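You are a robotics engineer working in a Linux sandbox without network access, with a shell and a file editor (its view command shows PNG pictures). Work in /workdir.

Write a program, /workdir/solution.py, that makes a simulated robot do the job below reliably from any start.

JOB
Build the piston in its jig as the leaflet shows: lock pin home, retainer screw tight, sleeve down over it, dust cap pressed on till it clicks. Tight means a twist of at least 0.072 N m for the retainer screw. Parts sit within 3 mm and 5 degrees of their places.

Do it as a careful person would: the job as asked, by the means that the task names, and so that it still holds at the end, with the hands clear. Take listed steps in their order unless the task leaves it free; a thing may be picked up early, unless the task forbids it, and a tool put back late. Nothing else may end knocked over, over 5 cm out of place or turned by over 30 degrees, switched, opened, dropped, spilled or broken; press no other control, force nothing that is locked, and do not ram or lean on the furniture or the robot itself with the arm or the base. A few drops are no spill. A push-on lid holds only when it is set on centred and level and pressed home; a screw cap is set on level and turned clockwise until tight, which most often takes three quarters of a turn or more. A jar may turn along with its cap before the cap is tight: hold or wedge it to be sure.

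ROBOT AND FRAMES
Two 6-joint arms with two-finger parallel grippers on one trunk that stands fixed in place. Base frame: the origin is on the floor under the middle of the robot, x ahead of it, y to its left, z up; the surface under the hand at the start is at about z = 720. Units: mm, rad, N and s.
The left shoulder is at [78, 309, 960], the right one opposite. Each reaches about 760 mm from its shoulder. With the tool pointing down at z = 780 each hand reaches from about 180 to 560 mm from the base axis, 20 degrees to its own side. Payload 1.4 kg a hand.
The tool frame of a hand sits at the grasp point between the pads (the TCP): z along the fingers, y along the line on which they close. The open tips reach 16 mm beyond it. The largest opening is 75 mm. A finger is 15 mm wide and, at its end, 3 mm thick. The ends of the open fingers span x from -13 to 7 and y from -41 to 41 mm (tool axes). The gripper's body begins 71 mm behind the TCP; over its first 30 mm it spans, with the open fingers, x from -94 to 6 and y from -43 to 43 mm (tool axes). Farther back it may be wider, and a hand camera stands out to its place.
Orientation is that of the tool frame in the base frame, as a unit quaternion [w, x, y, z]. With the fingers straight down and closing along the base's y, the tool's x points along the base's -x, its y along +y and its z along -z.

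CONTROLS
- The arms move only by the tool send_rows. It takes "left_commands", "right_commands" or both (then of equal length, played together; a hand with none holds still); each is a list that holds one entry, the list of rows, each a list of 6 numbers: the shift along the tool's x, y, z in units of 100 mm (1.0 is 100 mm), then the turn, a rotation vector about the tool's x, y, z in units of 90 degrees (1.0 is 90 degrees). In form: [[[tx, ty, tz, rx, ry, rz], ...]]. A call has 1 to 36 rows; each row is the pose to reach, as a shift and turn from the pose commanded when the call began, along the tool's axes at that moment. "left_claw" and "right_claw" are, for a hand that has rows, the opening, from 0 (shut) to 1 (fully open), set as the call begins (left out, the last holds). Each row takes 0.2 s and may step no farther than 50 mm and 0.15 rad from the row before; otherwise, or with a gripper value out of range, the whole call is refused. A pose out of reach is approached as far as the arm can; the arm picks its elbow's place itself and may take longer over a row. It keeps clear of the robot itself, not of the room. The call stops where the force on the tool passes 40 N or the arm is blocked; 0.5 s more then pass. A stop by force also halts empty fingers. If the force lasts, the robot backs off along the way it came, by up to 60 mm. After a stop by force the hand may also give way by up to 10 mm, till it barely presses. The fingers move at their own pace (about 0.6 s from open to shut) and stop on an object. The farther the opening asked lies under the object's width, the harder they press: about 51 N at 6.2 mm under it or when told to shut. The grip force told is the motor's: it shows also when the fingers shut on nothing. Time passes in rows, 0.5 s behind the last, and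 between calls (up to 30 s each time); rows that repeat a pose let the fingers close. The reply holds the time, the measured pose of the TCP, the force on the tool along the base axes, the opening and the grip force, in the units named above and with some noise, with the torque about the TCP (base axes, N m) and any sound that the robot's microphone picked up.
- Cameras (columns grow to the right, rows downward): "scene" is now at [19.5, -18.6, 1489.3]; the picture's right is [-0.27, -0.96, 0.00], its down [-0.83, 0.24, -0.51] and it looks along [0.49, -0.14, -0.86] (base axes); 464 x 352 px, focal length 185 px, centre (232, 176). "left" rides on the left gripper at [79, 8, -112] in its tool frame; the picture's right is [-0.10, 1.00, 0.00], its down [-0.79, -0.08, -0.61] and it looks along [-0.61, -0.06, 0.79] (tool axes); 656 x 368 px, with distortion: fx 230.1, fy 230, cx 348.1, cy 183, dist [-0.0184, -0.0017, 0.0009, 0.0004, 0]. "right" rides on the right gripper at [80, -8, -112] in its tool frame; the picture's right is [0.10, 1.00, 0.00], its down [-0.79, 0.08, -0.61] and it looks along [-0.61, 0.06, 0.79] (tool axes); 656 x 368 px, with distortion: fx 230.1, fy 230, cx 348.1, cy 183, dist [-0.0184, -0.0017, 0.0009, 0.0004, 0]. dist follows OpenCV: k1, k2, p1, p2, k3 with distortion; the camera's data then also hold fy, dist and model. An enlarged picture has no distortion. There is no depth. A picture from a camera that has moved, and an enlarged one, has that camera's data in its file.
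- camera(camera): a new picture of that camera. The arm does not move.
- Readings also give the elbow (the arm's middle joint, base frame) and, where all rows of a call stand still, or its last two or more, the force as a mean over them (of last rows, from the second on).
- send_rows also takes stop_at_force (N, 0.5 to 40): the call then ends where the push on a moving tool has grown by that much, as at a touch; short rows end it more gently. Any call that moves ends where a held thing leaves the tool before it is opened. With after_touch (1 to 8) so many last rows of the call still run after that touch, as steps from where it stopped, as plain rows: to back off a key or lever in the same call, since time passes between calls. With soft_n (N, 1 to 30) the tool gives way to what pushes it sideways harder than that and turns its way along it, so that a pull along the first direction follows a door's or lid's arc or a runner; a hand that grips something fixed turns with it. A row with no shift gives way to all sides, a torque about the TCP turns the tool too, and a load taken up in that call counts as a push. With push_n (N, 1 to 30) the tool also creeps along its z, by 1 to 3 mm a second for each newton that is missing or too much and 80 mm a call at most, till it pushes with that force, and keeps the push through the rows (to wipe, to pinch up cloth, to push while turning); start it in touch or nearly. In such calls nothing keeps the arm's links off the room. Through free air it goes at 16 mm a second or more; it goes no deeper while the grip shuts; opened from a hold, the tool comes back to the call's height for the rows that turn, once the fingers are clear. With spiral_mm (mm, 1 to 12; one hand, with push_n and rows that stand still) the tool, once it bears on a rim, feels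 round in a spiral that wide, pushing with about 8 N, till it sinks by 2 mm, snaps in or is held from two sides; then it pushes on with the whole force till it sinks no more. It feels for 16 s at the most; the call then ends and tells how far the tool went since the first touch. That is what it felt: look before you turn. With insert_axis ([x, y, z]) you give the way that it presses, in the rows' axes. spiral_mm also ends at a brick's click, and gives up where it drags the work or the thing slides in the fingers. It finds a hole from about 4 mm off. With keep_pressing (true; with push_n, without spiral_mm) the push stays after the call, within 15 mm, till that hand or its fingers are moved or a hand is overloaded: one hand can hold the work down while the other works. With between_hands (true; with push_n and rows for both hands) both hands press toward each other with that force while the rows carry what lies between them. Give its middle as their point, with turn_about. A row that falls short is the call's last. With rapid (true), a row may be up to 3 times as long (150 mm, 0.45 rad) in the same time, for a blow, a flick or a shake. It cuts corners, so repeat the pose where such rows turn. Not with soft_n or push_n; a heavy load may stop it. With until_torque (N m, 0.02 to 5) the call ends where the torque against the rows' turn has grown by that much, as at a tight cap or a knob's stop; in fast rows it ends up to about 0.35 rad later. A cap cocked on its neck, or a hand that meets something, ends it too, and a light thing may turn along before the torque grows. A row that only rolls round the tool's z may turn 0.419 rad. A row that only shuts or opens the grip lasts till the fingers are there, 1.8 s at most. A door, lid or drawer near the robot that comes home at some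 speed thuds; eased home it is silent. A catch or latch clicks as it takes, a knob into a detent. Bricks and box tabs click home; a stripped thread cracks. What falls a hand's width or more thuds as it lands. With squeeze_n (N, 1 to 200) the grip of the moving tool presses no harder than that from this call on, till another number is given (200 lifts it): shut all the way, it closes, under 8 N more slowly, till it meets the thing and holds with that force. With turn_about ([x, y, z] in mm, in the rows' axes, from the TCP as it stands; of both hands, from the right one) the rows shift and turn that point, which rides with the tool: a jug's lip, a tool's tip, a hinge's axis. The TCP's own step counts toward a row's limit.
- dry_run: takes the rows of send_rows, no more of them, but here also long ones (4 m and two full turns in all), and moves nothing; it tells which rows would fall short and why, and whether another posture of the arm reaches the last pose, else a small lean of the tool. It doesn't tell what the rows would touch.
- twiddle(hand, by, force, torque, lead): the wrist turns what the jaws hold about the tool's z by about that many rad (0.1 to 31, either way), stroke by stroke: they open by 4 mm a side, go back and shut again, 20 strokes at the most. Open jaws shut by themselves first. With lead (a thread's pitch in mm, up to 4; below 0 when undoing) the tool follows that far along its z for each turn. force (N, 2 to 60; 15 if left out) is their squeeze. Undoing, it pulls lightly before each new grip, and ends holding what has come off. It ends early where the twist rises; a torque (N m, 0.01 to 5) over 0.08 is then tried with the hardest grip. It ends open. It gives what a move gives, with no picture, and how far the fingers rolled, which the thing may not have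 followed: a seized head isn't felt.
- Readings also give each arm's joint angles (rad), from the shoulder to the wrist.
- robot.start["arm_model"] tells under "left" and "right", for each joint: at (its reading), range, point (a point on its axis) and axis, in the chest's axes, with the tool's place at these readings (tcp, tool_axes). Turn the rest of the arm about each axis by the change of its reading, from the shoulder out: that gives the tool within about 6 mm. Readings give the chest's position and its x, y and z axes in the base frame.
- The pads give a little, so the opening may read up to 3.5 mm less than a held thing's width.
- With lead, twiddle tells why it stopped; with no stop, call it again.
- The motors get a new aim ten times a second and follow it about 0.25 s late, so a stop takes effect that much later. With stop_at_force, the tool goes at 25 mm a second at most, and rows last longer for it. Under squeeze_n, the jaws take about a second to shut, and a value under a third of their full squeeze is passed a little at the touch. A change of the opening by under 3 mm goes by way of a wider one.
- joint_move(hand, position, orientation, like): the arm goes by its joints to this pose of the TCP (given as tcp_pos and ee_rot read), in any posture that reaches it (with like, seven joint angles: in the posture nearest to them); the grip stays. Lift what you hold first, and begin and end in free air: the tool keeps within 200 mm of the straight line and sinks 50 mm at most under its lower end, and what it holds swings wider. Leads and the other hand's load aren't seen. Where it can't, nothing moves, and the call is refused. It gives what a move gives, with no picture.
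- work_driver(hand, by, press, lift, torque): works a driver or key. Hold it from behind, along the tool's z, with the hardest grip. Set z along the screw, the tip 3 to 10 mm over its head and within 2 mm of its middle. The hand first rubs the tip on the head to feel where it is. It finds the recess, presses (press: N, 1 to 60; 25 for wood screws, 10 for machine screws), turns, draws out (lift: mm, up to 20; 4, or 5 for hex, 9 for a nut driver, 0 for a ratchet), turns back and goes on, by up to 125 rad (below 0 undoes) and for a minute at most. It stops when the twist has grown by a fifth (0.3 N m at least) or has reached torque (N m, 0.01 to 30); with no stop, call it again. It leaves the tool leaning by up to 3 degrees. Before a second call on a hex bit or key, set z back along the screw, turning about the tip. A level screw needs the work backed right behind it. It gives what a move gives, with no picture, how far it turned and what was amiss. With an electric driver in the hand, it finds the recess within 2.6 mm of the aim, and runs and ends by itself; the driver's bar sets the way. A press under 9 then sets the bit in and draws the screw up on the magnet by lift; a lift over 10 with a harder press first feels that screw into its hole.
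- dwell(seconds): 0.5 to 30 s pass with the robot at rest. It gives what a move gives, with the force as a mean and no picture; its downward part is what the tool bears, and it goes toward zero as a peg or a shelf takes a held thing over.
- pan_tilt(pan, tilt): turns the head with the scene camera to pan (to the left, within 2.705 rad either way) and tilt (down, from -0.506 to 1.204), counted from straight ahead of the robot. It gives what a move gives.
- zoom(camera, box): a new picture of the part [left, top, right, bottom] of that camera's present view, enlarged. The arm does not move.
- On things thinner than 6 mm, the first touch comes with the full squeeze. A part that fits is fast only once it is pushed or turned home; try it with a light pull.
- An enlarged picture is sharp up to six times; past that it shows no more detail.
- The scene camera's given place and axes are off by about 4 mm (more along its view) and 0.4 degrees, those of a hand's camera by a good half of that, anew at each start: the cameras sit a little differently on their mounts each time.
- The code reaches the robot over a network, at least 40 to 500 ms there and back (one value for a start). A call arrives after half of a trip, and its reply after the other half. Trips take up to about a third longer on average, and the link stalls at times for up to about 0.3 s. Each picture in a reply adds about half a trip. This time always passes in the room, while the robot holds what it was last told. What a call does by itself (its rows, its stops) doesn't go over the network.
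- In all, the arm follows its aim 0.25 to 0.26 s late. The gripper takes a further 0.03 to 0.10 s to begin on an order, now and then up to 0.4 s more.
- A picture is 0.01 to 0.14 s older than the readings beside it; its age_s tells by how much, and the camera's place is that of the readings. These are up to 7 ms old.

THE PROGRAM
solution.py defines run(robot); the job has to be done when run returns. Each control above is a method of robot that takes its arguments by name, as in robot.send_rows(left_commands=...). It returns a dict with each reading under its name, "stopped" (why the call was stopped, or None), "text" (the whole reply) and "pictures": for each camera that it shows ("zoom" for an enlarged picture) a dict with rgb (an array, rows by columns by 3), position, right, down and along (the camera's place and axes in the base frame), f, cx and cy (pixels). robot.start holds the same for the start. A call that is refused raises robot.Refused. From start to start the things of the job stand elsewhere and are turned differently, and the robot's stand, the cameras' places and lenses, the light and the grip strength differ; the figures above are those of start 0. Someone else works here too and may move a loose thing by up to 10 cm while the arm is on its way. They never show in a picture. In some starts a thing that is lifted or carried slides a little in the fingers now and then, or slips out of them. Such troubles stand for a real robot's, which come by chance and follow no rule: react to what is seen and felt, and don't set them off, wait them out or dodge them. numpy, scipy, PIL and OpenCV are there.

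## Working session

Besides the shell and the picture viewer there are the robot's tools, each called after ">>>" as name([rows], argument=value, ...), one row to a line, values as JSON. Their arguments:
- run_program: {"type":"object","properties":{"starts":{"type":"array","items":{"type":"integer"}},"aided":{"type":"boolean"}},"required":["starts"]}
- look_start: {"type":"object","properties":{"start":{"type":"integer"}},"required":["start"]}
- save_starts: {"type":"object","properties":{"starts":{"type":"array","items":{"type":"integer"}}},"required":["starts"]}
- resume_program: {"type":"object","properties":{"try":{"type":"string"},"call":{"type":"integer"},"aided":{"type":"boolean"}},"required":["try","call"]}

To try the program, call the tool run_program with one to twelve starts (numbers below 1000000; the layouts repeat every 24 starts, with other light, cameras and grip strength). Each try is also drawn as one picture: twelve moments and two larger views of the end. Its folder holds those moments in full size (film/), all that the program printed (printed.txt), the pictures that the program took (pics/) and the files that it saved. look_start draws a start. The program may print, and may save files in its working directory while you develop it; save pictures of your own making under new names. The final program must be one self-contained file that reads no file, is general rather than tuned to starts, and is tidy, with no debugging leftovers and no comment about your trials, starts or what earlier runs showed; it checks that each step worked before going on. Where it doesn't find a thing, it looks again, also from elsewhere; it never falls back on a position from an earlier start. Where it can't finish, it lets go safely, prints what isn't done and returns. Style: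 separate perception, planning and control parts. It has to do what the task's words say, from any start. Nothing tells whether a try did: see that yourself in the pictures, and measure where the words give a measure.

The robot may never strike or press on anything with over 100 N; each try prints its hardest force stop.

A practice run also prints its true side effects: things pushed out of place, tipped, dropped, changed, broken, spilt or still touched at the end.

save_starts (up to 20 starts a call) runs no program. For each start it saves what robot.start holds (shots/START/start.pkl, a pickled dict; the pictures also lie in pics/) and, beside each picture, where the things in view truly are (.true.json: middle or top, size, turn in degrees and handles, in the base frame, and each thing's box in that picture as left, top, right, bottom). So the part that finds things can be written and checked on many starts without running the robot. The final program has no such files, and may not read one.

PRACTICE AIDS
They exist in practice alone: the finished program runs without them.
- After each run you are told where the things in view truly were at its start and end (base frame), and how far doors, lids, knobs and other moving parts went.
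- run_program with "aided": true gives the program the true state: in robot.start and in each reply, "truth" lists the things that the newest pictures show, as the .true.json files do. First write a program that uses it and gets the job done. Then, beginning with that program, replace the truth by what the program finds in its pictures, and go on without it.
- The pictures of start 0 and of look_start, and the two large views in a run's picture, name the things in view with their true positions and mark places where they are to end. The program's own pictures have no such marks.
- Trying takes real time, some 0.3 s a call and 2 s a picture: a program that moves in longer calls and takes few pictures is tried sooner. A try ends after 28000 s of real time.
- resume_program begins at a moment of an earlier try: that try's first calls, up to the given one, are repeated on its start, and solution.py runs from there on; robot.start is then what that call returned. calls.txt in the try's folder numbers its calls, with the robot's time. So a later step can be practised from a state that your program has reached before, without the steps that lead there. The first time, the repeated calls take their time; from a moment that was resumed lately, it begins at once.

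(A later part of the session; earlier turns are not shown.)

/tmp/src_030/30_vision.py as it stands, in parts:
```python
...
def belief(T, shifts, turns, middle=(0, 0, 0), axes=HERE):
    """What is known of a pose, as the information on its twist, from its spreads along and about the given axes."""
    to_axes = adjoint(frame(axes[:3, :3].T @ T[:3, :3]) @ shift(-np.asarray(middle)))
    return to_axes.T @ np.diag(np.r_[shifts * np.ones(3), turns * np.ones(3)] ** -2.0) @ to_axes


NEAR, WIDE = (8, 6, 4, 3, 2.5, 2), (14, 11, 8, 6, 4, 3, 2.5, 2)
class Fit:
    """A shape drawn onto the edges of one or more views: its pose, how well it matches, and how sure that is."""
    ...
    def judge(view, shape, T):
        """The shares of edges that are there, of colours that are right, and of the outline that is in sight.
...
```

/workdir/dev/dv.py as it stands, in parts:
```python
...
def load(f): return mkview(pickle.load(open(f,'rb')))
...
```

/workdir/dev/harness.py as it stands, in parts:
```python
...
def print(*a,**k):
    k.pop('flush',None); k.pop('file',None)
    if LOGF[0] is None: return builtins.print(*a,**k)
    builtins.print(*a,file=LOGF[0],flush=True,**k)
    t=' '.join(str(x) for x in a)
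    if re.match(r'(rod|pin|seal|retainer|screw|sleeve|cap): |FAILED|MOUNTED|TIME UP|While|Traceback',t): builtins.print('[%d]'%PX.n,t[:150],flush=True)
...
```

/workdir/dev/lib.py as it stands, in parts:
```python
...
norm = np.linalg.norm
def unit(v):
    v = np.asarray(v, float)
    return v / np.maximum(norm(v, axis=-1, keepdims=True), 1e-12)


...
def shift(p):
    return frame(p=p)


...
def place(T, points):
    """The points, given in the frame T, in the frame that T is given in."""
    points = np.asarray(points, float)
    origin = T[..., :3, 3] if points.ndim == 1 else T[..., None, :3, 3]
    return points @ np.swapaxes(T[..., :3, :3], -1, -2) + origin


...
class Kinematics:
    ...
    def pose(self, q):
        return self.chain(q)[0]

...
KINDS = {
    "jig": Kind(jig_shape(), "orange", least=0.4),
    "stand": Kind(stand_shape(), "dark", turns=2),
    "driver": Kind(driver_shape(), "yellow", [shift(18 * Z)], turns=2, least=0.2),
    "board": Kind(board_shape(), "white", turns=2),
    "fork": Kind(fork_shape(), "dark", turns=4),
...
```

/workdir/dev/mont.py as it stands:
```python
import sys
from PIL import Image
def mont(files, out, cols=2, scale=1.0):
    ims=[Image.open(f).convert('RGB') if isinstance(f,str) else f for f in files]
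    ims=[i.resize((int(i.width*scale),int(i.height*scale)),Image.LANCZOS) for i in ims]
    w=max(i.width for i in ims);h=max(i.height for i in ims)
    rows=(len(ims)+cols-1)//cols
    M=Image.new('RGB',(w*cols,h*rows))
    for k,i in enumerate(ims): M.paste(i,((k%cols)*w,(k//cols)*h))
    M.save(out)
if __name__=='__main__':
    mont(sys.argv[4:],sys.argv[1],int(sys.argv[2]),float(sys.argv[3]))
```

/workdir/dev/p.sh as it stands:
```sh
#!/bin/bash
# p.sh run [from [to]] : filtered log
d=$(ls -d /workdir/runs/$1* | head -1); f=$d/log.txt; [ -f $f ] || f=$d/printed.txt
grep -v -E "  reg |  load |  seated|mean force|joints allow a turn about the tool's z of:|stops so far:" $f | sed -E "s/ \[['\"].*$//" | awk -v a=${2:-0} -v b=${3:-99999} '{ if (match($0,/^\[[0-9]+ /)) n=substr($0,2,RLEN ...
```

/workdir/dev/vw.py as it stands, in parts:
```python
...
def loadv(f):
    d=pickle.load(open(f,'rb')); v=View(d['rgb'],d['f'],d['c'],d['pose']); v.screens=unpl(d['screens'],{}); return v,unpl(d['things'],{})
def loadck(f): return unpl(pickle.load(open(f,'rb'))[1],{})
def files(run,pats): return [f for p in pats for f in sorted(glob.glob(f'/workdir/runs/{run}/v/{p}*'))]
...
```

View /tmp/a.png

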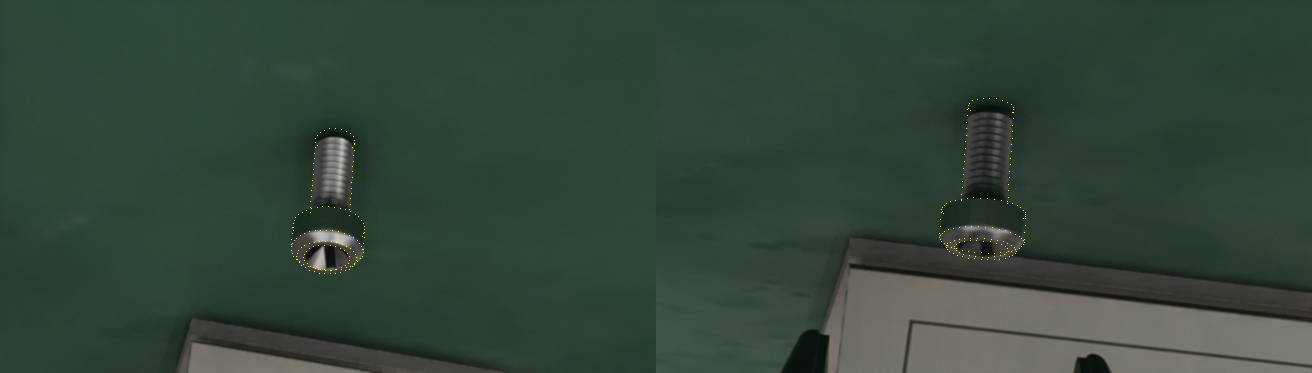

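```bash
cd /workdir/dev; ls ../shots; cat > t35.py <<'EOF'
from vw import *
import json
for f in glob.glob('/workdir/shots/1/pics/*scene*.true.json'):
    for t in json.load(open(f)) if isinstance(json.load(open(f)),list) else json.load(open(f)).get('things',[]):
        print({k:v for k,v in t.items() if k!='box'})
c=loadck('/workdir/runs/030_start25/ck_retainer.pkl'); print(c.bench.poses['jig'], c.bench.poses['screw'][:3,3])
kind=KINDS['screw']
for f in files('030_start25',['*ex_screw*','*rf_screw*']):
    v,th=loadv(f); T=th[0][1]; way=unit(place(T,kind.middle)-v.pose[:3,3]); print(f[-25:],v.pose[:3,3],T[:3,3],'way',way,'dist',norm(place(T,kind.middle)-v.pose[:3,3]))
    for d in range(-8,9,2):
        S=shift(d*way)@T
        fit=Fit([v],kind.shape,S,belief(S,8,0.01,kind.middle),WIDE)
        print(d,fit.pose[:3,3],'%.2f %.2f'%(fit.score,fit.edges), 'judge',np.round(Fit.judge(v,kind.shape,S)[0],2))
EOF
python3 t35.py; cat ../src/30_vision.py
```

```text
0
1
10
11
2
24
25
3
4
5
6
7
8
9
{'name': 'piston rod', 'centre': [452.0, -198.0, 736.0], 'size': [47.0, 47.0, 78.0], 'yaw': 14.0, 'tilt': 75, 'foot_top_z': [702.0, 769.0]}
{'name': 'lock pin', 'centre': [430.0, -258.0, 729.0], 'size': [22.0, 80.0, 22.0], 'yaw': 67.0, 'tilt': 6, 'foot_top_z': [714.0, 744.0]}
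{'name': 'cup seal', 'centre': [465.0, -397.0, 745.0], 'size': [49.0, 49.0, 7.0], 'yaw': -69.0, 'tilt': 0, 'foot_top_z': [742.0, 749.0]}
{'name': 'cup retainer', 'centre': [493.0, -472.0, 745.0], 'size': [44.0, 44.0, 8.0], 'yaw': -69.0, 'tilt': 0, 'foot_top_z': [741.0, 749.0]}
{'name': 'flanged sleeve', 'centre': [462.0, 113.0, 746.0], 'size': [59.0, 59.0, 52.0], 'yaw': -157.0, 'tilt': 0, 'foot_top_z': [720.0, 772.0]}
{'name': 'dust cap', 'centre': [430.0, -25.0, 730.0], 'size': [59.0, 58.0, 19.0], 'yaw': 72.0, 'tilt': 0, 'foot_top_z': [720.0, 739.0]}
{'name': 'white seal board', 'centre': [474.0, -420.0, 733.0], 'size': [190.0, 90.0, 26.0], 'yaw': -69.0, 'tilt': 0, 'foot_top_z': [720.0, 746.0]}
{'name': 'electric cross screwdriver', 'centre': [649.0, -450.0, 879.0], 'size': [42.0, 42.0, 134.0], 'yaw': -90.0, 'tilt': 0, 'foot_top_z': [812.0, 946.0]}
[[   1.      0.01    0.    576.78]
 [  -0.01    1.      0.   -205.88]
 [   0.      0.      1.    720.  ]
 [   0.      0.      0.      1.  ]] [ 718.43 -302.44  731.66]
v/121_c336_ex_screw_r.pkl [ 578.08 -312.73  815.49] [ 716.62 -302.05  731.66] way [ 0.84  0.06 -0.54] dist 164.4990413272069
-8 [ 714.93 -302.19  732.68] 0.67 0.74 judge 0.54
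-6 [ 715.06 -302.18  732.6 ] 0.67 0.74 judge 0.61
-4 [ 715.18 -302.17  732.53] 0.67 0.74 judge 0.68
-2 [ 715.31 -302.16  732.45] 0.67 0.74 judge 0.73
0 [ 715.46 -302.14  732.36] 0.67 0.74 judge 0.74
2 [ 715.62 -302.13  732.26] 0.68 0.75 judge 0.7
4 [ 715.76 -302.12  732.17] 0.67 0.74 judge 0.67
6 [ 715.82 -302.12  732.14] 0.67 0.74 judge 0.62
8 [ 716.02 -302.1   732.01] 0.68 0.75 judge 0.58
v/122_c339_rf_screw_r.pkl [ 574.24 -305.5   778.19] [ 712.53 -301.58  731.66] way [ 0.94  0.03 -0.34] dist 147.35963714065028
-8 [ 714.64 -301.53  730.97] 0.64 0.68 judge 0.45
-6 [ 714.77 -301.53  730.93] 0.64 0.68 judge 0.5
-4 [ 714.97 -301.53  730.87] 0.65 0.68 judge 0.53
-2 [ 715.09 -301.52  730.83] 0.64 0.68 judge 0.57
0 [ 715.06 -301.52  730.83] 0.65 0.68 judge 0.63
2 [ 715.41 -301.51  730.73] 0.65 0.69 judge 0.66
4 [ 715.59 -301.51  730.67] 0.64 0.68 judge 0.64
6 [ 715.7  -301.51  730.64] 0.64 0.68 judge 0.6
8 [ 715.82 -301.5   730.6 ] 0.65 0.68 judge 0.56
# ======================================================================================================
# Perception
# ======================================================================================================

# colour: typical RGB, spread of the hue, spread of the brightness (both on a log scale)
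COLOURS = {
    "mat": ((51, 83, 63), 0.09, 0.8),
    "orange": ((135, 72, 40), 0.2, 0.6),
    "blue": ((52, 60, 78), 0.12, 0.7),
    "red": ((145, 25, 30), 0.3, 0.7),
    "brown": ((72, 48, 30), 0.15, 0.6),
    "yellow": ((165, 125, 12), 0.3, 0.7),
    "white": ((165, 163, 160), 0.1, 0.3),
    "grey": ((120, 121, 121), 0.1, 0.45),
    "dark": ((44, 46, 46), 0.1, 0.5),
}
WAYS = 12
CHANNEL = {name: WAYS + i for i, name in enumerate([*COLOURS, "metal"])}


def log_colour(rgb):
    level = np.log(np.asarray(rgb, np.float32) + 25)
    brightness = level.mean(-1, keepdims=True)
    return brightness, level - brightness


def likeness(rgb, colour):
    """How much each pixel looks like that colour, from 0 to 1."""
    if colour == "metal":
        return 1 - likeness(rgb, "mat") - np.minimum(likeness(rgb, "red"), 1 - likeness(rgb, "mat"))
    typical, hue_spread, spread = COLOURS[colour]
    (brightness, hue), (level, shade) = log_colour(rgb), log_colour(typical)
    return np.exp(-0.5 * (((hue - shade) ** 2).sum(-1) / hue_spread ** 2 + ((brightness - level)[..., 0] / spread) ** 2))


class View:
    """An undistorted picture and the pose of its camera (x right, y down, z ahead).

    screens are the things that may stand in the way, and dull marks the pixels that are of no interest to a search.
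    """

    def __init__(self, rgb, focal, centre, pose):
        self.rgb, self.focal, self.centre, self.pose = rgb, focal, np.array(centre) - 0.5, pose
        self.size = np.array(rgb.shape[1::-1])
        brightness, hue = log_colour(cv2.GaussianBlur(rgb.astype(np.float32), (0, 0), 0.9))
        self.image = np.ascontiguousarray(brightness + 2 * hue)
        self.screens, self.dull = [], np.zeros(rgb.shape[:2], np.uint8)
        self.maps = {}

    @property
    def eye(self):
        return self.pose[:3, 3]

    def pixels(self, local):
        return self.centre + self.focal * local[..., :2] / np.maximum(local[..., 2:], 1)

    def project(self, points):
        return self.pixels((points - self.eye) @ self.pose[:3, :3])

    def inside(self, uv, border=2):
        return ((uv > border) & (uv < self.size - 1 - border)).all(-1)

    def depth(self, points):
        return (points - self.eye) @ self.pose[:3, 2]

    def ray(self, uv):
        flat = (np.asarray(uv, float) - self.centre) / self.focal
        return unit(flat @ self.pose[:3, :2].T + self.pose[:3, 2])

    def at_height(self, uv, z):
        ray = self.ray(uv)
        return self.eye + ray * (z - self.eye[2]) / np.minimum(ray[..., 2:], -0.02)

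    def around(self, point, radius):
        """The part of the picture that shows a ball; None if it is out of sight."""
        uv, half = self.project(point), radius * self.focal / max(self.depth(point), radius)
        low, high = np.maximum(uv - half, 0).astype(int), np.minimum(uv + half, self.size).astype(int)
        if self.depth(point) < 30 or (high - low).min() < 16:
            return None
        window = np.s_[low[1]:high[1], low[0]:high[0]]
        part = View(self.rgb[window], self.focal, self.centre + 0.5 - low, self.pose)
        part.dull = self.dull[window]
        part.screens = [(shape, T) for shape, T in self.screens if part.silhouette([(shape, T)], 4).any()]
        return part

    def screened(self, points, but=None):
        hidden = np.zeros(len(points), bool)
        for shape, T in self.screens:
            if shape is not but:
                back = inv(T)
                hidden |= shape.hides(place(back, self.eye), place(back, points))
        return hidden

    def silhouette(self, things, scale=1):
        mask = np.zeros(np.round(self.size[::-1] / scale).astype(int), np.uint8)
        for shape, T in things:
            for hull in shape.hulls:
                corners = place(T, hull.corners)
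                if self.depth(corners).min() > 5:
                    outline = np.clip(self.project(corners) / scale, -9999, 9999).round().astype(np.int32)
                    cv2.fillConvexPoly(mask, cv2.convexHull(outline), 1)
        return mask

    def outline(self, shape, T):
        """The edge points of a shape that face the camera: point, pixel, normal, weight, and whether in sight."""
        M = inv(self.pose) @ T
        eye = inv(M)[:3, 3]
        rows = shape.edges(eye)
        local = place(M, rows[:, :3])
        uv = self.pixels(local)
        run = self.pixels(local + 0.1 * rows[:, 3:6] @ M[:3, :3].T) - uv
        keep = (rows[:, 6] > 0) & (local[:, 2] > 20) & (norm(run, axis=1) * local[:, 2] / self.focal > 0.02)
        keep &= ~shape.hides(eye, rows[:, :3])
        points, uv = rows[keep, :3], uv[keep]
        in_sight = self.inside(uv) & ~self.screened(place(T, points), shape)
        return points, uv, unit(run[keep, ::-1]) * [-1, 1], rows[keep, 6], in_sight

    def spots(self, shape, T):
        """The pixels and colours of the coloured surfaces that are in sight."""
        points = place(T, shape.spots)
        uv = self.project(points)
        keep = ~shape.hides(place(inv(T), self.eye), shape.spots) & self.inside(uv) & ~self.screened(points, shape)
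        return uv[keep], np.array(shape.spot_colours, str)[keep]

    def seek(self, uv, normals, reach):
        """For each pixel: how far along its normal the likeliest edge lies, and how strong it is."""
        steps = np.arange(-np.ceil(reach) - 2, np.ceil(reach) + 2.1, 0.5)
        profile = 0
        for aside in (-1.5, 0, 1.5):
            at = (uv + aside * normals[:, ::-1] * [1, -1])[:, None] + steps[:, None] * normals[:, None]
            profile += cv2.remap(self.image, at.astype(np.float32), None, cv2.INTER_LINEAR, None, cv2.BORDER_REPLICATE)
        slope = norm(profile[:, 2:] - profile[:, :-2], axis=2) / 3
        before, middle, after, steps = slope[:, :-2], slope[:, 1:-1], slope[:, 2:], steps[2:-2]
        merit = np.sqrt(np.minimum(middle, 0.25)) * np.exp(-(steps / reach) ** 2) * (middle >= after) * (middle > before)
        best = np.arange(len(uv)), merit.argmax(1)
        a, b, c = before[best], middle[best], after[best]
        between_steps = np.clip(0.5 * (a - c) / np.minimum(a - 2 * b + c, -1e-9), -0.5, 0.5)
        return steps[best[1]] + 0.5 * between_steps, b * (merit[best] > 0)

    def evidence(self, scale):
        """Coarse maps, one for edges of each direction and one for each colour."""
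        if scale not in self.maps:
            size = tuple(np.round(self.size / scale).astype(int))
            image, rgb, dull = (cv2.resize(a, size, interpolation=cv2.INTER_AREA) for a in (self.image, self.rgb, self.dull))
            gx, gy = cv2.Sobel(image, -1, 1, 0) / 8, cv2.Sobel(image, -1, 0, 1) / 8
            xx, yy, xy = (gx * gx).sum(2), (gy * gy).sum(2), (gx * gy).sum(2)
            maps = []
            for a in np.arange(WAYS) * np.pi / WAYS:
                across = np.maximum(np.cos(a) ** 2 * xx + np.sin(a) ** 2 * yy + np.sin(2 * a) * xy, 0)
                clean = np.maximum(np.sqrt(across) - np.sqrt(np.maximum(xx + yy - across, 0)), 0)
                maps.append(cv2.dilate(np.float32(clean / (clean + 0.04)), np.ones((2, 2), np.uint8)))
            self.maps[scale] = np.float32((maps + [likeness(rgb, colour) for colour in CHANNEL]) * (1 - 0.8 * dull))
        return self.maps[scale]


def grown(mask, pixels):
    return cv2.dilate(np.uint8(mask), np.ones((2 * pixels + 1,) * 2))


def slide(view, shape, poses, reach, level=False):
    """Slides each pose across the picture by up to reach mm to where it matches best; the best come first.

    With level, a pose keeps its height.
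    """
    middle = shape.skin.mean(0)
    density = view.focal / max(np.median(view.depth(place(poses, middle))), 30)
    scale = int(np.clip(round(density * shape.gap * 0.8), 1, 8))
    span = int(np.ceil(min(reach * density / scale, 60)))
    pad = 2 * span + 1
    maps = np.pad(view.evidence(scale), ((0, 0), (pad, pad), (pad, pad)), constant_values=0.15)
    windows = np.lib.stride_tricks.sliding_window_view(maps, (pad, pad), (1, 2))
    found = []
    for T in poses:
        _, uv, normals, weights, in_sight = view.outline(shape, T)
        spots, colours = view.spots(shape, T)
        if in_sight.sum() < 10:
            continue
        unseen = weights[~in_sight].sum() / weights.sum()
        some = np.flatnonzero(in_sight)[::1 + in_sight.sum() // 160]
        channels = np.r_[np.round(bearing(normals[some]) * WAYS / np.pi) % WAYS, [CHANNEL[c] for c in colours]]
        shares = np.r_[weights[some] / weights[some].sum(), np.full(len(spots), 0.35 / max(len(spots), 1))]
        cells = np.round((np.vstack([uv[some], spots]) + 0.5) / scale).astype(int) + span + 1
        scores = np.tensordot(shares.astype(np.float32), windows[channels.astype(int), cells[:, 1], cells[:, 0]], 1)
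        centre = place(T, middle)
        pixel = view.project(centre) + (np.array(np.unravel_index(scores.argmax(), scores.shape)[::-1]) - span) * scale
        goal = view.at_height(pixel, centre[2]) if level else view.eye + view.ray(pixel) * norm(centre - view.eye)
        found.append((scores.max() * (1 - 0.4 * unseen), shift(goal - centre) @ T))
    return [T for _, T in sorted(found, key=lambda item: -item[0])]


def belief(T, shifts, turns, middle=(0, 0, 0), axes=HERE):
    """What is known of a pose, as the information on its twist, from its spreads along and about the given axes."""
    to_axes = adjoint(frame(axes[:3, :3].T @ T[:3, :3]) @ shift(-np.asarray(middle)))
    return to_axes.T @ np.diag(np.r_[shifts * np.ones(3), turns * np.ones(3)] ** -2.0) @ to_axes


NEAR, WIDE = (8, 6, 4, 3, 2.5, 2), (14, 11, 8, 6, 4, 3, 2.5, 2)


class Fit:
    """A shape drawn onto the edges of one or more views: its pose, how well it matches, and how sure that is."""

    def __init__(self, views, shape, T, prior, reaches=NEAR, anchor=None):
        self.anchor = T if anchor is None else anchor
        self.information = np.zeros((6, 6))
        for reach in reaches:
            matches = [m for m in (self.match(view, shape, T, reach) for view in views) if m]
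            for _ in range(2):
                terms = [self.normal_equations(T, reach, *m) for m in matches]
                self.information = sum((t[0] for t in terms), np.zeros((6, 6)))
                pull = sum(t[1] for t in terms) - prior @ untwist(inv(self.anchor) @ T)
                T = T @ twist(np.linalg.solve(self.information + prior, pull))
        self.pose = T
        verdicts = np.array([self.judge(view, shape, T) for view in views])
        (self.edges, self.colour, self.seen, self.extent), self.worst = verdicts.mean(0), verdicts[:, 0].min()
        self.score = self.edges * (0.4 + 0.6 * self.colour) * (0.6 + 0.4 * self.seen)

    @staticmethod
    def match(view, shape, T, reach):
        points, uv, normals, weights, ok = view.outline(shape, T)
        if ok.sum() >= 5:
            offsets, strength = view.seek(uv[ok], normals[ok], reach)
            weights = weights[ok] * strength / (strength + 0.04)
            return view, points[ok], uv[ok] + offsets[:, None] * normals[ok], normals[ok], weights

    @staticmethod
    def normal_equations(T, reach, view, points, pixels, normals, weights):
        M = inv(view.pose) @ T
        local = place(M, points)
        miss = ((pixels - view.pixels(local)) * normals).sum(1)
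        lever = np.c_[normals, -(normals * local[:, :2]).sum(1) / local[:, 2]] * view.focal / local[:, 2:] @ M[:3, :3]
        J = np.c_[lever, np.cross(points, lever)]
        weights = 0.25 * weights / (1 + (miss / (0.35 * reach)) ** 2) ** 2
        return J.T @ (J * weights[:, None]), J.T @ (weights * miss)

    @staticmethod
    def judge(view, shape, T):
        """The shares of edges that are there, of colours that are right, and of the outline that is in sight.

        Last comes the length (mm) of the edges found, less a part of those missed; edges that show as one count once.
        """
        _, uv, normals, weights, ok = view.outline(shape, T)
        if ok.sum() < 10:
            return 0, 0, 0, 0
        uv, normals, density = uv[ok], normals[ok], view.focal / max(view.depth(T[:3, 3]), 30)
        offsets, strength = view.seek(uv, normals, 2.5)
        found = strength / (strength + 0.02) * np.exp(-0.5 * (offsets / np.clip(0.2 * density, 0.7, 1.5)) ** 2)
        apart = uv[:, None] - uv
        crowd = np.exp(-((apart * normals[:, None]).sum(2) / 2.5) ** 2 - np.pi * (apart ** 2).sum(2) / (2 * shape.gap * density) ** 2)
        extent = 2 * shape.gap * np.sum((found - 0.3 * np.minimum(weights[ok], 1)) / crowd.sum(1))
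        spots, colours = view.spots(shape, T)
        rgb = view.rgb[tuple(spots.round().astype(int).T[::-1])]
        right = [np.minimum(1, 2 * likeness(rgb[colours == c], c)).sum() for c in set(colours)]
        return np.average(found, weights=weights[ok]), (sum(right) + 0.5) / (len(spots) + 1), weights[ok].sum() / weights.sum(), extent
```

```bash
cd /workdir; W=185 dev/p.sh 030_start31 272 489 | grep -v -E "^\[[0-9]+ [0-9]+s\] (jaws|line r|line l)" | head -150
```

```text
[272 628s] inspect seal score 0.59 edges 0.64 worst 0.55 col 0.90 [-1.    0.5  -0.04 -0.02 -0.64 31.24] misfit [-0.04  1.12  0.63]
== checkpoint seal call 272 t 628 cpu 126
== real 695
[272 628s] choose retainer right hold 0 seat cost 2.5 spare 18 skew 0 tilt 14 slope 0 | tilt 15 slope 0
[276 644s] examine retainer right  0.78 at [ 391.6  -443.21  744.9 ] [-0.  0.  1.] moved [1.49 0.64 0.  ] turn [-0.15 -0.1  -0.01] dz 0.7 scores [0.78]
[279 649s] refine retainer score 0.82 seen 1.00 moved [-0.47 -0.13  0.  ] turn [-0.14 -0.   -0.  ] dz -0.1
[289 676s] measure retainer tip [ 0.94  2.03 17.92] axis [-0.03  0.08] spin 19.9
[293 688s] line_up True lead 1 miss [ 0.12 -0.58 -0.52 -0.13 -0.9   0.09]
[297 688s] measure retainer tip [ 1.54  1.02 10.58] axis [ 0.46 -0.62] spin 20.0
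[299 695s] line_up True lead 1 miss [ 0.47  0.   -0.25  0.08 -0.93 -0.49]
[303 695s] measure retainer tip [ 1.08  0.44 10.66] axis [ 0.61 -0.45] spin 20.8
[305 702s] line_up True lead 1 miss [-0.79  0.53 -0.17  0.   -0.93 -0.31]
[309 702s] measure retainer tip [1.38 0.4  9.78] axis [ 0.64 -0.51] spin 20.7
[309 702s] line_up False lead 1 miss [ 1.25 -0.89 -0.41  0.06 -1.03 -0.51]
[310 706s] advance (1.0,) off [-0.59  0.59  1.2 ] rot [-0.15  1.56  0.66]
[311 708s]   lean F 0.0 off [ 1.3 -0.2  2.2] rot [ 0.05 -0.07 -0.29] read [3.5 2.3 0.3]
[312 710s]   lean F 1.2 off [1.05 0.05 1.45] rot [ 0.02 -0.09  0.06] read [-0.3  1.   3.5]
[312 710s] feed None left 0.4
[317 711s] measure retainer tip [ 0.4  -0.88  2.49] axis [-0.02  0.21] spin 20.0
[318 715s]   lean F 0.0 off [ 1.59 -0.53  2.19] rot [-0.15 -0.21  0.01] read [2.4 0.5 2. ]
[319 717s]   lean F 1.2 off [ 1.08 -0.23  1.4 ] rot [-0.19 -0.13  0.04] read [1.1 0.  5.5]
[319 717s] feed None left 0.4
[324 719s] measure retainer tip [ 0.26 -0.77  2.63] axis [0.05 0.21] spin 20.0
[325 722s]   lean F 0.0 off [ 1.64 -1.11  2.5 ] rot [-0.14 -0.14 -0.11] read [-0.5  0.4  1.2]
[326 724s]   lean F 1.2 off [ 1.02 -0.02  1.47] rot [-0.21 -0.09  0.07] read [2.3 0.4 5.6]
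[326 724s] feed None left 0.5
[331 726s] measure retainer tip [ 0.15 -0.87  2.8 ] axis [0.09 0.22] spin 20.0
[337 731s] measure retainer tip [-2.37  0.85 11.57] axis [ 0.58 -0.3 ] spin 20.1
[339 738s] line_up True lead 1 miss [ 0.48  0.59 -0.58  0.06 -0.88  0.45]
[343 738s] measure retainer tip [ 1.04  0.59 10.4 ] axis [ 0.57 -0.5 ] spin 19.5
[348 752s] line_up True lead 1 miss [-0.42 -0.67 -0.83  0.01 -0.91  0.56]
[352 752s] measure retainer tip [ 2.36  0.15 12.78] axis [ 0.53 -0.53] spin 19.3
[352 752s] line_up False lead 1 miss [ 0.68 -1.03 -1.23  0.02 -0.97  0.5 ]
[353 756s] advance (1.0,) off [-0.4   0.1   0.87] rot [-0.15  1.88 -0.84]
[353 756s] feed None left 0.9
[358 758s] measure retainer tip [-0.66  0.37  2.94] axis [ 1.69 -0.82] spin 19.3
[359 762s]   lean F 0.0 off [-0.18  0.66  1.99] rot [0.18 0.03 0.2 ] read [3.8 0.6 1.4]
[359 762s] feed None left 1.0
[364 763s] measure retainer tip [-0.68 -0.38  2.9 ] axis [-0.07 -0.15] spin 20.1
[365 767s]   lean F 0.0 off [ 0.76 -0.06  2.86] rot [ 0.09 -0.27  0.11] read [-2.6 -0.3  1.8]
[366 769s]   lean F 1.2 off [ 0.68 -1.01  2.2 ] rot [ 0.08 -0.13 -0.  ] read [-1.2 -1.   3.1]
[367 772s]   lean F 2.0 off [0.01 1.2  1.98] rot [ 0.31 -0.03 -0.69] read [ 1.2 -1.6  6.5]
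[367 772s] feed None left 1.0
[372 774s] measure retainer tip [-0.3  -0.53  2.59] axis [-0.14  0.  ] spin 19.2
[378 779s] measure retainer tip [-3.44 -0.47  9.96] axis [ 0.98 -0.13] spin 20.2
[386 800s] line_up True lead 1 miss [-0.7   0.65 -0.14 -0.19 -0.12  0.03]
[390 800s] measure retainer tip [ 1.41 -0.58 10.24] axis [-0.6 -0.2] spin 20.0
[390 800s] line_up False lead 1 miss [ 0.48  0.66 -0.49 -0.2  -0.16 -0.01]
[391 804s] advance (1.0,) off [ 0.34 -1.1   0.95] rot [ 0.2   0.38 -0.15]
[391 804s] feed None left 0.9
[396 805s] measure retainer tip [-0.61  0.01  2.81] axis [ 0.23 -0.28] spin 20.0
[397 809s]   lean F 0.0 off [2.54 0.33 2.16] rot [ 0.15 -0.29 -0.11] read [1.4 1.  3.7]
[398 811s]   lean F 1.2 off [1.75 0.27 1.24] rot [ 0.05 -0.12  0.02] read [0.5 1.3 4.9]
[398 811s] feed None left 0.2
[403 812s] measure retainer tip [ 0.87 -0.57  2.6 ] axis [-0.18  0.01] spin 20.0
[404 816s]   lean F 0.0 off [ 2.17 -0.38  1.83] rot [ 0.12 -0.27 -0.15] read [-1.  -0.8  3.6]
[404 816s] feed None left 0.8
[409 818s] measure retainer tip [ 0.84 -0.48  2.53] axis [-0.24  0.03] spin 20.0
[415 823s] measure retainer tip [-3.36  0.42  9.97] axis [ 0.79 -0.17] spin 20.0
[418 832s] line_up True lead 1 miss [ 0.21  0.88  0.24 -0.06 -0.1   0.52]
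[422 832s] measure retainer tip [0.66 0.13 8.97] axis [-0.57 -0.13] spin 19.4
[424 839s] line_up True lead 1 miss [-0.48  0.98 -0.16 -0.21  0.01  0.45]
[428 839s] measure retainer tip [0.93 0.04 9.17] axis [-0.66 -0.08] spin 19.5
[428 839s] line_up False lead 1 miss [ 1.32 -0.02 -0.29 -0.15 -0.08  0.38]
[429 843s] advance (1.0,) off [-0.7   0.02  0.91] rot [ 0.12  0.2  -0.64]
[429 843s] feed None left 0.9
[434 844s] measure retainer tip [-0.68  0.39  2.84] axis [ 0.09 -0.17] spin 19.4
[435 848s]   lean F 0.0 off [ 2.68 -0.07  1.68] rot [ 0.1  -0.45  0.06] read [-1.   0.2  1.1]
[435 848s] feed None left 0.7
[440 849s] measure retainer tip [ 0.98 -0.42  2.73] axis [-0.41  0.07] spin 20.1
[441 853s]   lean F 0.0 off [1.76 0.17 1.8 ] rot [ 0.07 -0.32  0.03] read [-3.8 -0.7  0.3]
[441 853s] feed None left 0.8
[446 854s] measure retainer tip [ 0.92 -0.52  2.67] axis [-0.27  0.04] spin 20.1
[452 859s] measure retainer tip [-2.4   0.28  9.37] axis [ 0.76 -0.15] spin 20.1
[454 866s] line_up True lead 1 miss [-0.3  -0.05 -0.44  0.05 -0.56  0.55]
[458 866s] measure retainer tip [ 0.87 -0.07 10.36] axis [ 0.27 -0.24] spin 19.3
[464 884s] line_up True lead 1 miss [ 0.81 -0.07 -0.23  0.15 -0.68  0.29]
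[468 884s] measure retainer tip [ 0.26 -0.2   9.2 ] axis [ 0.38 -0.29] spin 19.6
[470 891s] line_up True lead 1 miss [-0.98  0.29 -0.2  -0.05 -0.55  0.52]
[474 891s] measure retainer tip [ 1.75 -0.51 10.54] axis [ 0.05 -0.27] spin 19.4
[474 891s] line_up False lead 1 miss [ 0.11  0.27 -0.47 -0.   -0.58  0.44]
[475 895s] advance (1.0,) off [ 0.37 -0.03  1.04] rot [-0.11  1.   -0.69]
[476 897s]   lean F 0.0 off [0.93 0.63 2.12] rot [ 0.04 -0.    0.07] read [3.9 1.4 1.7]
[477 899s]   lean F 1.2 off [ 1.19 -0.64  1.12] rot [-0.   -0.09 -0.06] read [0.3 0.4 5.3]
[477 899s] feed None left 0.1
[482 900s] measure retainer tip [-0.18 -0.51  2.54] axis [-0.    0.04] spin 20.1
[489 908s] inspect retainer score 0.64 edges 0.78 worst 0.73 col 0.81 [-0.28 -0.15  0.34 -0.17 -0.05 20.05] misfit [0.34 0.32 0.18]
== checkpoint retainer call 489 t 908 cpu 172
== real 1088
[489 908s] choose screw right hold 0 seat cost 2.7 spare 18 skew 0 tilt 20 slope 0 | tilt 19 slope 0
```

```bash
cd /workdir; W=185 dev/p.sh 030_start31 489 700 | head -130
```

```text
[489 908s] inspect retainer score 0.64 edges 0.78 worst 0.73 col 0.81 [-0.28 -0.15  0.34 -0.17 -0.05 20.05] misfit [0.34 0.32 0.18]
== checkpoint retainer call 489 t 908 cpu 172
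== real 1088
[489 908s] choose screw right hold 0 seat cost 2.7 spare 18 skew 0 tilt 20 slope 0 | tilt 19 slope 0
[491 922s] jaws r 75.0 -> 74.7
[493 925s] examine screw right  0.71 at [461.72 -49.95 727.47] [ 0. -0.  1.] moved [-0.31 -1.46  0.  ] turn [0.11 0.05 0.02] dz 0.8 scores [0.71]
[494 927s] line r off [ 1.36 -0.55 -1.27] rot [ 0.02 -0.21 -0.18]
[495 928s] line r off [1.51 0.91 1.2 ] rot [ 0.13 -0.12 -0.08]
[496 928s] refine screw score 0.72 seen 1.00 moved [-1.9   1.97  0.  ] turn [-0.13 -0.1  -0.  ] dz -0.1
[497 931s] line r off [1.58 1.08 1.66] rot [ 0.28 -0.46  0.05]
[498 933s] advance (-0.3,) off [-0.15 -0.27 -2.3 ] rot [ 0.01  0.08 -0.01]
[499 935s] line r off [-1.37 -1.24 -2.24] rot [-0.15  0.4  -0.06]
[500 937s] line r off [ 0.15 -0.36 -0.74] rot [ 0.13 -0.04 -0.04]
[501 939s] jaws r 0 -> 7.8
[502 942s] line r off [-1.08 -1.57 -2.06] rot [-0.24  0.3  -0.01]
[509 958s] measure screw tip [ 2.07 -2.75 24.12] axis [0.74 0.06] spin -60.1
[512 968s] line_up True lead 1 miss [ 0.24 -0.28 -0.66  0.03 -0.04  0.64]
[516 968s] measure screw tip [ 0.57 -1.1  17.38] axis [0.11 1.36] spin -61.2
[518 974s] line_up True lead 1 miss [-0.55 -0.33  0.03  0.58  0.22 -0.48]
[522 974s] measure screw tip [ 1.11 -1.37 16.81] axis [0.35 1.01] spin -59.1
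[522 974s] line_up False lead 1 miss [-0.11  0.71 -0.26  0.54 -0.05 -0.44]
[523 978s] advance (1.0,) off [ 0.15 -0.08  1.93] rot [-1.1   0.23  0.83]
[524 980s]   lean F 0.0 off [ 0.26 -1.33  0.26] rot [-0.44  0.49  0.11] read [3.9 0.4 0.2]
[524 980s] feed None left -0.7
[529 982s] measure screw tip [-4.97  4.32  5.3 ] axis [15.16 -9.6 ] spin -59.3
[529 982s] feed None left 2.1
[532 1001s] line r off [ 0.15 -2.69  0.54] rot [-0.29  0.78 -0.5 ]
[536 1001s] measure screw tip [ 1.76 -4.23 22.79] axis [-14.71   8.88] spin -63.1
[537 1012s] line r off [-0.15 -0.09  0.84] rot [-0.09  0.03 -0.1 ]
[537 1012s] line_up True lead 1 miss [ 0.44  0.25 -0.37  0.05 -0.02  0.05]
[541 1012s] measure screw tip [ 0.07 -0.06 16.8 ] axis [-0.98  0.45] spin -60.0
[544 1021s] line_up True lead 1 miss [ 0.35 -0.11 -0.12 -0.15  0.13 -0.1 ]
[548 1021s] measure screw tip [ 0.37 -0.8  16.37] axis [-1.09  0.45] spin -59.7
[548 1021s] line_up False lead 1 miss [ 0.99  0.98 -0.38 -0.19  0.2  -0.14]
[549 1025s] advance (1.0,) off [-0.44 -1.11  0.03] rot [ 0.29 -0.19  0.21]
[550 1027s]   lean F 0.0 off [ 1.55 -0.69  0.  ] rot [-0.03 -0.32  0.12] read [-3.6 -1.9 -0.2]
[550 1027s] feed None left -1.0
[555 1028s] measure screw tip [ 9.19 -4.88  8.98] axis [-25.33  15.32] spin -66.3
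screw: the right arm cannot reach there
[557 1036s] jaws r 19.8 -> 19.7
[558 1039s] line r off [-0.8  -1.41 -2.93] rot [-0.15  0.28 -0.13]
[565 1065s] inspect screw score 0.41 edges 0.45 worst 0.40 col 0.98 [  2.15  -0.56   3.11   0.08 -32.47 -60.66] misfit [ 3.11  2.22 30.93]
[565 1065s] choose screw right hold 1 seat cost 12.9 spare 7 skew 0 tilt -14 slope 14 | tilt -29 slope 0
[567 1083s] jaws r 75.0 -> 74.9
[569 1088s] examine screw right  0.48 at [ 525.71 -143.21  817.21] [-0.46 -0.18  0.87] moved [0.47 1.78 0.  ] turn [0.26 1.18 0.6 ] dz 0.4 scores [np.float64(0.48) None]
[570 1092s] line r off [ 5.31  2.11 -0.39] rot [ 1.03 -1.08  0.21]
[571 1094s] line r off [-3.06  1.89 -5.49] rot [-0.19  0.8   0.22]
[572 1094s] refine screw score 0.49 seen 0.85 moved [-0.34 -1.34  0.  ] turn [-0.05 -0.   -0.02] dz -0.3
[573 1097s] line r off [-3.71  3.48  5.07] rot [-0.02  0.39  0.08]
[574 1099s] advance (-0.3,) off [-4.16  3.98  5.27] rot [0.1  0.4  0.08]
[575 1101s] line r off [ 2.95 -4.08  2.88] rot [ 0.12 -0.52 -0.6 ]
[576 1103s] line r off [ 3.84 -0.18  0.08] rot [-0.23 -1.32  0.27]
[577 1105s] line r off [-0.49 -1.04 -0.04] rot [ 0.23 -0.1  -0.19]
[578 1107s] line r off [ 0.36 -3.77  0.27] rot [ 0.04  0.16 -0.51]
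[579 1109s] line r off [3.91 0.34 9.66] rot [ 0.53 -1.01 -0.28]
[580 1112s] line r off [ 0.27 -2.94  0.42] rot [-0.03  0.22 -0.41]
[581 1114s] line r off [-0.97 -1.   -3.06] rot [-0.1  0.4 -0.2]
[582 1116s] line r off [-1.48 -0.85  0.41] rot [-0.38  0.47  0.09]
[583 1118s] advance (-0.3,) off [-2.13 -0.39  1.31] rot [-0.38  0.49  0.12]
[584 1120s] jaws r 0 -> 8.1
[585 1123s] line r off [-2.26 -1.1  -6.79] rot [-0.19  0.7  -0.02]
[593 1158s] measure screw tip [ 0.98  2.17 22.83] axis [-1.11 -3.89] spin 10.2
[594 1165s] line r off [-0.42  0.09 -4.5 ] rot [0.15 0.63 0.23]
[597 1172s] line_up True lead 1 miss [ 0.16  0.46  0.74 -0.56 -0.07  0.33]
[601 1172s] measure screw tip [ 0.36  2.91 13.03] axis [-1.31 -1.15] spin 9.5
[603 1182s] line_up True lead 1 miss [ 0.11  0.11  0.33 -0.42 -0.12  0.09]
[607 1182s] measure screw tip [ 0.03  1.3  14.42] axis [-1.67 -0.96] spin 9.9
[611 1194s] line_up True lead 1 miss [ 0.12  0.92 -0.81 -0.63  0.02 -0.29]
[615 1194s] measure screw tip [ 0.29  0.17 18.6 ] axis [-2.98 -0.73] spin 10.6
[616 1201s] line r off [-3.2  -2.44 -4.55] rot [-0.17  0.51 -0.21]
[619 1209s] line_up True lead 1 miss [-0.39  0.37  0.19 -0.29 -0.11  0.01]
[620 1211s] advance (1.0,) off [-0.61 -0.94  0.28] rot [ 0.36  0.52 -0.02]
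[621 1213s]   lean F 0.0 off [ 0.02 -1.24  0.97] rot [-0.25 -0.22 -0.35] read [-1.4 -1.   0.7]
[621 1213s] feed None left -0.0
[626 1214s] measure screw tip [-4.08 -2.15  6.23] axis [0.98 0.72] spin 9.3
[628 1220s] jaws r 18.8 -> 18.8
[629 1223s] line r off [-0.22 -0.23  0.08] rot [-0.02  0.08  0.01]
[633 1223s] inspect screw score 0.46 edges 0.50 worst 0.48 col 0.98 [-0.17  0.27  0.36 -0.33  0.12  9.33] misfit [0.36 0.32 0.35]
[633 1223s] choose_stroke right 15 tilt 5
[633 1223s] choose_stroke right 7 tilt 5
[636 1243s] jaws r 21.0 -> 20.7
[638 1249s] line r off [-1.5  -1.11  0.74] rot [-0.03  0.27  0.33]
[641 1251s] line r off [-1.02 -0.39  1.83] rot [-0.24  0.4   0.02]
[643 1256s] line_up True lead 1 miss [-0.21  0.73 -0.12  0.07 -0.1  -0.11]
[644 1258s] advance (0.8,) off [ 1.07 -0.76  1.12] rot [-0.15  0.07  0.32]
[645 1261s] jaws r 0 -> 8.2
[647 1269s] jaws r 21.0 -> 21.3
[647 1269s] stroke 15 met 0.015 Mz 0.022 tw 0.007 w 8.2 end [ 1.21 -0.62  1.63] seat [ 0.04 -0.43]
[651 1277s] line r off [2.41 1.69 0.25] rot [ 0.17 -0.22  0.92]
[654 1285s] line_up True lead 1 miss [-0.52  0.56 -0.05  0.05  0.06  0.28]
[655 1287s] advance (0.8,) off [ 1.26 -1.06  0.71] rot [-0.14 -0.29 -0.84]
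[656 1289s] jaws r 0 -> 2.8
[657 1291s] jaws r 21.0 -> 20.9
[657 1291s] stroke 15 met None seat [0.35 0.21]
[663 1305s] line_up True lead 1 miss [ 0.3   0.22 -0.47 -0.02 -0.09 -0.09]
[664 1307s] advance (0.8,) off [-0.34 -0.02  0.39] rot [0.08 0.32 0.11]
[665 1309s] jaws r 0 -> 14.7
[667 1314s] jaws r 21.0 -> 20.6
[667 1314s] stroke 7 met 0.028 Mz 0.033 tw 0.024 w 14.7 end [-1.5   0.86  0.78] seat [0.27 0.11]
screw: the right arm cannot reach there
[669 1318s] jaws r 32.6 -> 32.6
[670 1321s] line r off [-1.39 -0.75 -2.81] rot [-0.12  0.7  -0.24]
[675 1340s] inspect screw score 0.46 edges 0.52 worst 0.52 col 0.98 [3.47 2.06 1.09 0.48 0.75 9.32] misfit [1.09 4.03 0.89]
[675 1340s] choose_stroke right 15 tilt 5
[675 1340s] choose_stroke right 7 tilt 5
[677 1351s] jaws r 21.0 -> 21.3
[679 1360s] line r off [ 2.03 -1.06 -0.69] rot [ 0.14 -0.57 -0.99]
[684 1369s] line_up True lead 1 miss [-0.09  0.31  0.42 -0.09 -0.17  0.27]
[685 1371s] advance (0.8,) off [ 1.38 -0.86  1.54] rot [ 0.44  0.13 -0.99]
[686 1373s] advance (1.5,) off [ 1.56 -1.33  1.36] rot [ 0.43  0.14 -0.96]
[687 1375s] jaws r 0 -> 15.3
[689 1383s] jaws r 21.0 -> 20.9
[689 1383s] stroke 15 met 0.012 Mz 0.031 tw -0.007 w 15.3 end [-2.76 -2.34  1.12] seat [ 0.15 -0.24]
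[694 1395s] line_up True lead 1 miss [-0.61 -0.14 -0.08  0.09 -0.11 -0.04]
[695 1397s] advance (0.8,) off [0.86 0.16 0.48] rot [-0.3   0.44  0.05]
[696 1399s] jaws r 0 -> 7.7
[698 1407s] jaws r 21.0 -> 20.8
[698 1407s] stroke 15 met 0.018 Mz 0.040 tw -0.005 w 7.7 end [ 1.25 -4.8   0.82] seat [-0.44 -0.43]
```

```bash
cd /workdir/dev; ls ../runs/030_start31/v | awk -F_ '{c=substr($2,2)+0; if (c>=520 && c<=700) print}' | tr '\n' ' '; cat dv.py | head -60
```

```text
209_c522_me_screw_r.pkl 210_c522_me_screw_r.pkl 211_c522_me_screw_l.pkl 212_c522_me_screw_l.pkl 213_c529_me_screw_r.pkl 214_c529_me_screw_r.pkl 215_c529_me_screw_l.pkl 216_c529_me_screw_l.pkl 217_c536_me_screw_r.pkl 218_c536_me_screw_r.pkl 219_c536_me_screw_l.pkl 220_c536_me_screw_l.pkl 221_c541_me_screw_r.pkl 222_c541_me_screw_r.pkl 223_c541_me_screw_l.pkl 224_c541_me_screw_l.pkl 225_c548_me_screw_r.pkl 226_c548_me_screw_r.pkl 227_c548_me_screw_l.pkl 228_c548_me_screw_l.pkl 229_c555_me_screw_r.pkl 230_c555_me_screw_r.pkl 231_c555_me_screw_l.pkl 232_c555_me_screw_l.pkl 233_c565_done_screw_l.pkl 234_c565_done_screw_l.pkl 235_c565_done_screw_r.pkl 236_c565_done_screw_r.pkl 237_c569_ex_screw_r.pkl 238_c572_rf_screw_r.pkl 239_c586_grip_screw_r.pkl 240_c593_me_screw_r.pkl 241_c593_me_screw_r.pkl 242_c593_me_screw_l.pkl 243_c593_me_screw_l.pkl 244_c601_me_screw_r.pkl 245_c601_me_screw_r.pkl 246_c601_me_screw_l.pkl 247_c601_me_screw_l.pkl 248_c607_me_screw_r.pkl 249_c607_me_screw_r.pkl 250_c607_me_screw_l.pkl 251_c607_me_screw_l.pkl 252_c615_me_screw_r.pkl 253_c615_me_screw_r.pkl 254_c615_me_screw_l.pkl 255_c615_me_screw_l.pkl 256_c626_me_screw_r.pkl 257_c626_me_screw_r.pkl 258_c626_me_screw_l.pkl 259_c626_me_screw_l.pkl 260_c633_done_screw_r.pkl 261_c633_done_screw_r.pkl 262_c633_done_screw_l.pkl 263_c633_done_screw_l.pkl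 264_c640_gauge_r.pkl 265_c650_gauge_r.pkl 266_c660_gauge_r.pkl 267_c675_done_screw_l.pkl 268_c675_done_screw_l.pkl 269_c675_done_screw_r.pkl 270_c681_gauge_r.pkl 271_c692_gauge_r.pkl """dev helpers on top of lib.py"""
from lib import *
import pickle,glob,inspect,time
from PIL import Image
from mont import mont
np.set_printoptions(precision=2,suppress=True,linewidth=190)
def campose(p): return frame(Rotation.from_matrix(np.array([p["right"],p["down"],p["along"]]).T).as_matrix(),p["position"])
def mkview(p): return View(p['rgb'],p['f'],(p['cx'],p['cy']),campose(p))
def load(f): return mkview(pickle.load(open(f,'rb')))
JIG={0:(530,-150),7:(530,-150),8:(530,-150),9:(530,-150),1:(580,-200),2:(480,-150),5:(480,-150),3:(530,50),4:(530,-100),11:(530,-100),6:(480,-100),10:(480,0)}
def jigpose(s): return shift([JIG[s][0]-10,JIG[s][1],720])
def survey(s):
    d=pickle.load(open(f'/workdir/runs/015_start{s}/survey.pkl','rb')); t=d['tiles']
    v=mkview(dict(t[0],rgb=np.vstack([np.hstack([x['rgb'] for x in t[i:i+3]]) for i in (0,3)])))
    return v,{x['name'].split()[-1]:x for x in d['truth']},d
def draw(v,things,scale=2,crop=True,pad=15):
    im=cv2.resize(v.rgb,None,fx=scale,fy=scale,interpolation=cv2.INTER_CUBIC); U=[]
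    for k,(shape,T) in enumerate(things):
        _,uv,n,W,ok=v.outline(shape,T); uv=uv[ok]; U.append(uv)
        for p in (uv+.5)*scale-.5: cv2.circle(im,(int(round(p[0])),int(round(p[1]))),1 if scale>2.5 else 0,[(255,255,0),(0,255,255),(255,0,255)][k%3],-1)
    U=np.vstack(U) if U else []
    if crop and len(U):
        lo=np.maximum((U.min(0)-pad)*scale,0).astype(int); hi=((U.max(0)+pad)*scale).astype(int); im=im[lo[1]:hi[1],lo[0]:hi[0]]
    return Image.fromarray(im)
def sheet(ims,out='/tmp/a.png',cols=5,size=300):
    mont([i.resize((max(1,int(i.width*size/max(i.size))),max(1,int(i.height*size/max(i.size)))),Image.LANCZOS) for i in ims],out,cols)
def bundle(make,free,views,Ts,priors,reaches=(6,4,3,2.5,2,2),psig=2.,par=None):
    """shape parameters shared, one pose per view (priors: information matrices)"""
    par=dict({k:p.default for k,p in inspect.signature(make).parameters.items()},**(par or {})); p0=dict(par); free=free or list(par); Ts=list(Ts); T0=list(Ts); F=len(free)
    for reach in reaches:
        sh=make(**par); H=np.eye(F)/psig**2; b=np.array([p0[f]-par[f] for f in free])/psig**2; others=[]; keep=[]
        for f in free:
            for e in (.01,-.01):
                o=make(**{**par,f:par[f]+e})
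                if len(o.edges(np.ones(3)*99))==len(sh.edges(np.ones(3)*99)): break
            others.append((o,e))
        for k,(v,T) in enumerate(zip(views,Ts)):
            T=Ts[k]=Fit([v],sh,T,priors[k],(reach,),T0[k]).pose; m=Fit.match(v,sh,T,reach)
            if not m: continue
            _,P,px,n,w=m; M=inv(v.pose)@T; eye=inv(M)[:3,3]; E=sh.edges(eye)[:,:3]
            i=np.array([np.abs(E-p).sum(1).argmin() for p in P]); L=place(M,P); r=((px-v.pixels(L))*n).sum(1)
            a=np.c_[n,-(n*L[:,:2]).sum(1)/L[:,2]]*v.focal/L[:,2:]@M[:3,:3]
            J=np.c_[np.array([((o.edges(eye)[i,:3]-P)/e*a).sum(1) for o,e in others]).T,a,np.cross(P,a)]
            w=.25*w/(1+(r/(.35*reach))**2)**2; A=J.T@(J*w[:,None]); g=J.T@(w*r); A[F:,F:]+=priors[k]; g[F:]-=priors[k]@untwist(inv(T0[k])@T)
            S=np.linalg.solve(A[F:,F:],A[F:,:F]); H+=A[:F,:F]-A[:F,F:]@S; b+=g[:F]-S.T@g[F:]; keep.append((k,S))
        x=np.linalg.solve(H,b)
        for j,f in enumerate(free): par[f]+=x[j]
        for k,S in keep: Ts[k]=Ts[k]@twist(-S@x)
    sd=np.sqrt(np.diag(np.linalg.inv(H))); sh=make(**par)
    print(make.__name__,', '.join(f"{f}={par[f]:.2f}" for f in free),'\n  sd',sd,'edges',np.array([Fit.judge(v,sh,T)[0] for v,T in zip(views,Ts)]))
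    return par,Ts
def register(v,T0,reach=40):
    sh=jig_shape(); c=T0[:3,3]
    P=slide(v,sh,shift(c)@spin(v.pose[:3,2],np.array([-4,0,4])*DEG),reach)
    if not P: return None
    f=max((Fit([v],sh,T,belief(T,15,.1),(12,10,8,6,4,3,2,2)) for T in P[:2]),key=lambda f:f.score)
    return f
```

```bash
cd /workdir/dev; python3 vw.py 030_start31 '210_*' '212_*' '214_*' '216_*' '226_*' '228_*' '230_*' '232_*' '257_*' '259_*' '261_*' '263_*' -c 3 -s 0.66 && echo ok
```

```text
210_c522_me_screw_r.pkl 212_c522_me_screw_l.pkl 214_c529_me_screw_r.pkl 216_c529_me_screw_l.pkl 226_c548_me_screw_r.pkl 228_c548_me_screw_l.pkl 230_c555_me_screw_r.pkl 232_c555_me_screw_l.pkl 257_c626_me_screw_r.pkl 259_c626_me_screw_l.pkl 261_c633_done_screw_r.pkl 263_c633_done_screw_l.pkl ok
```

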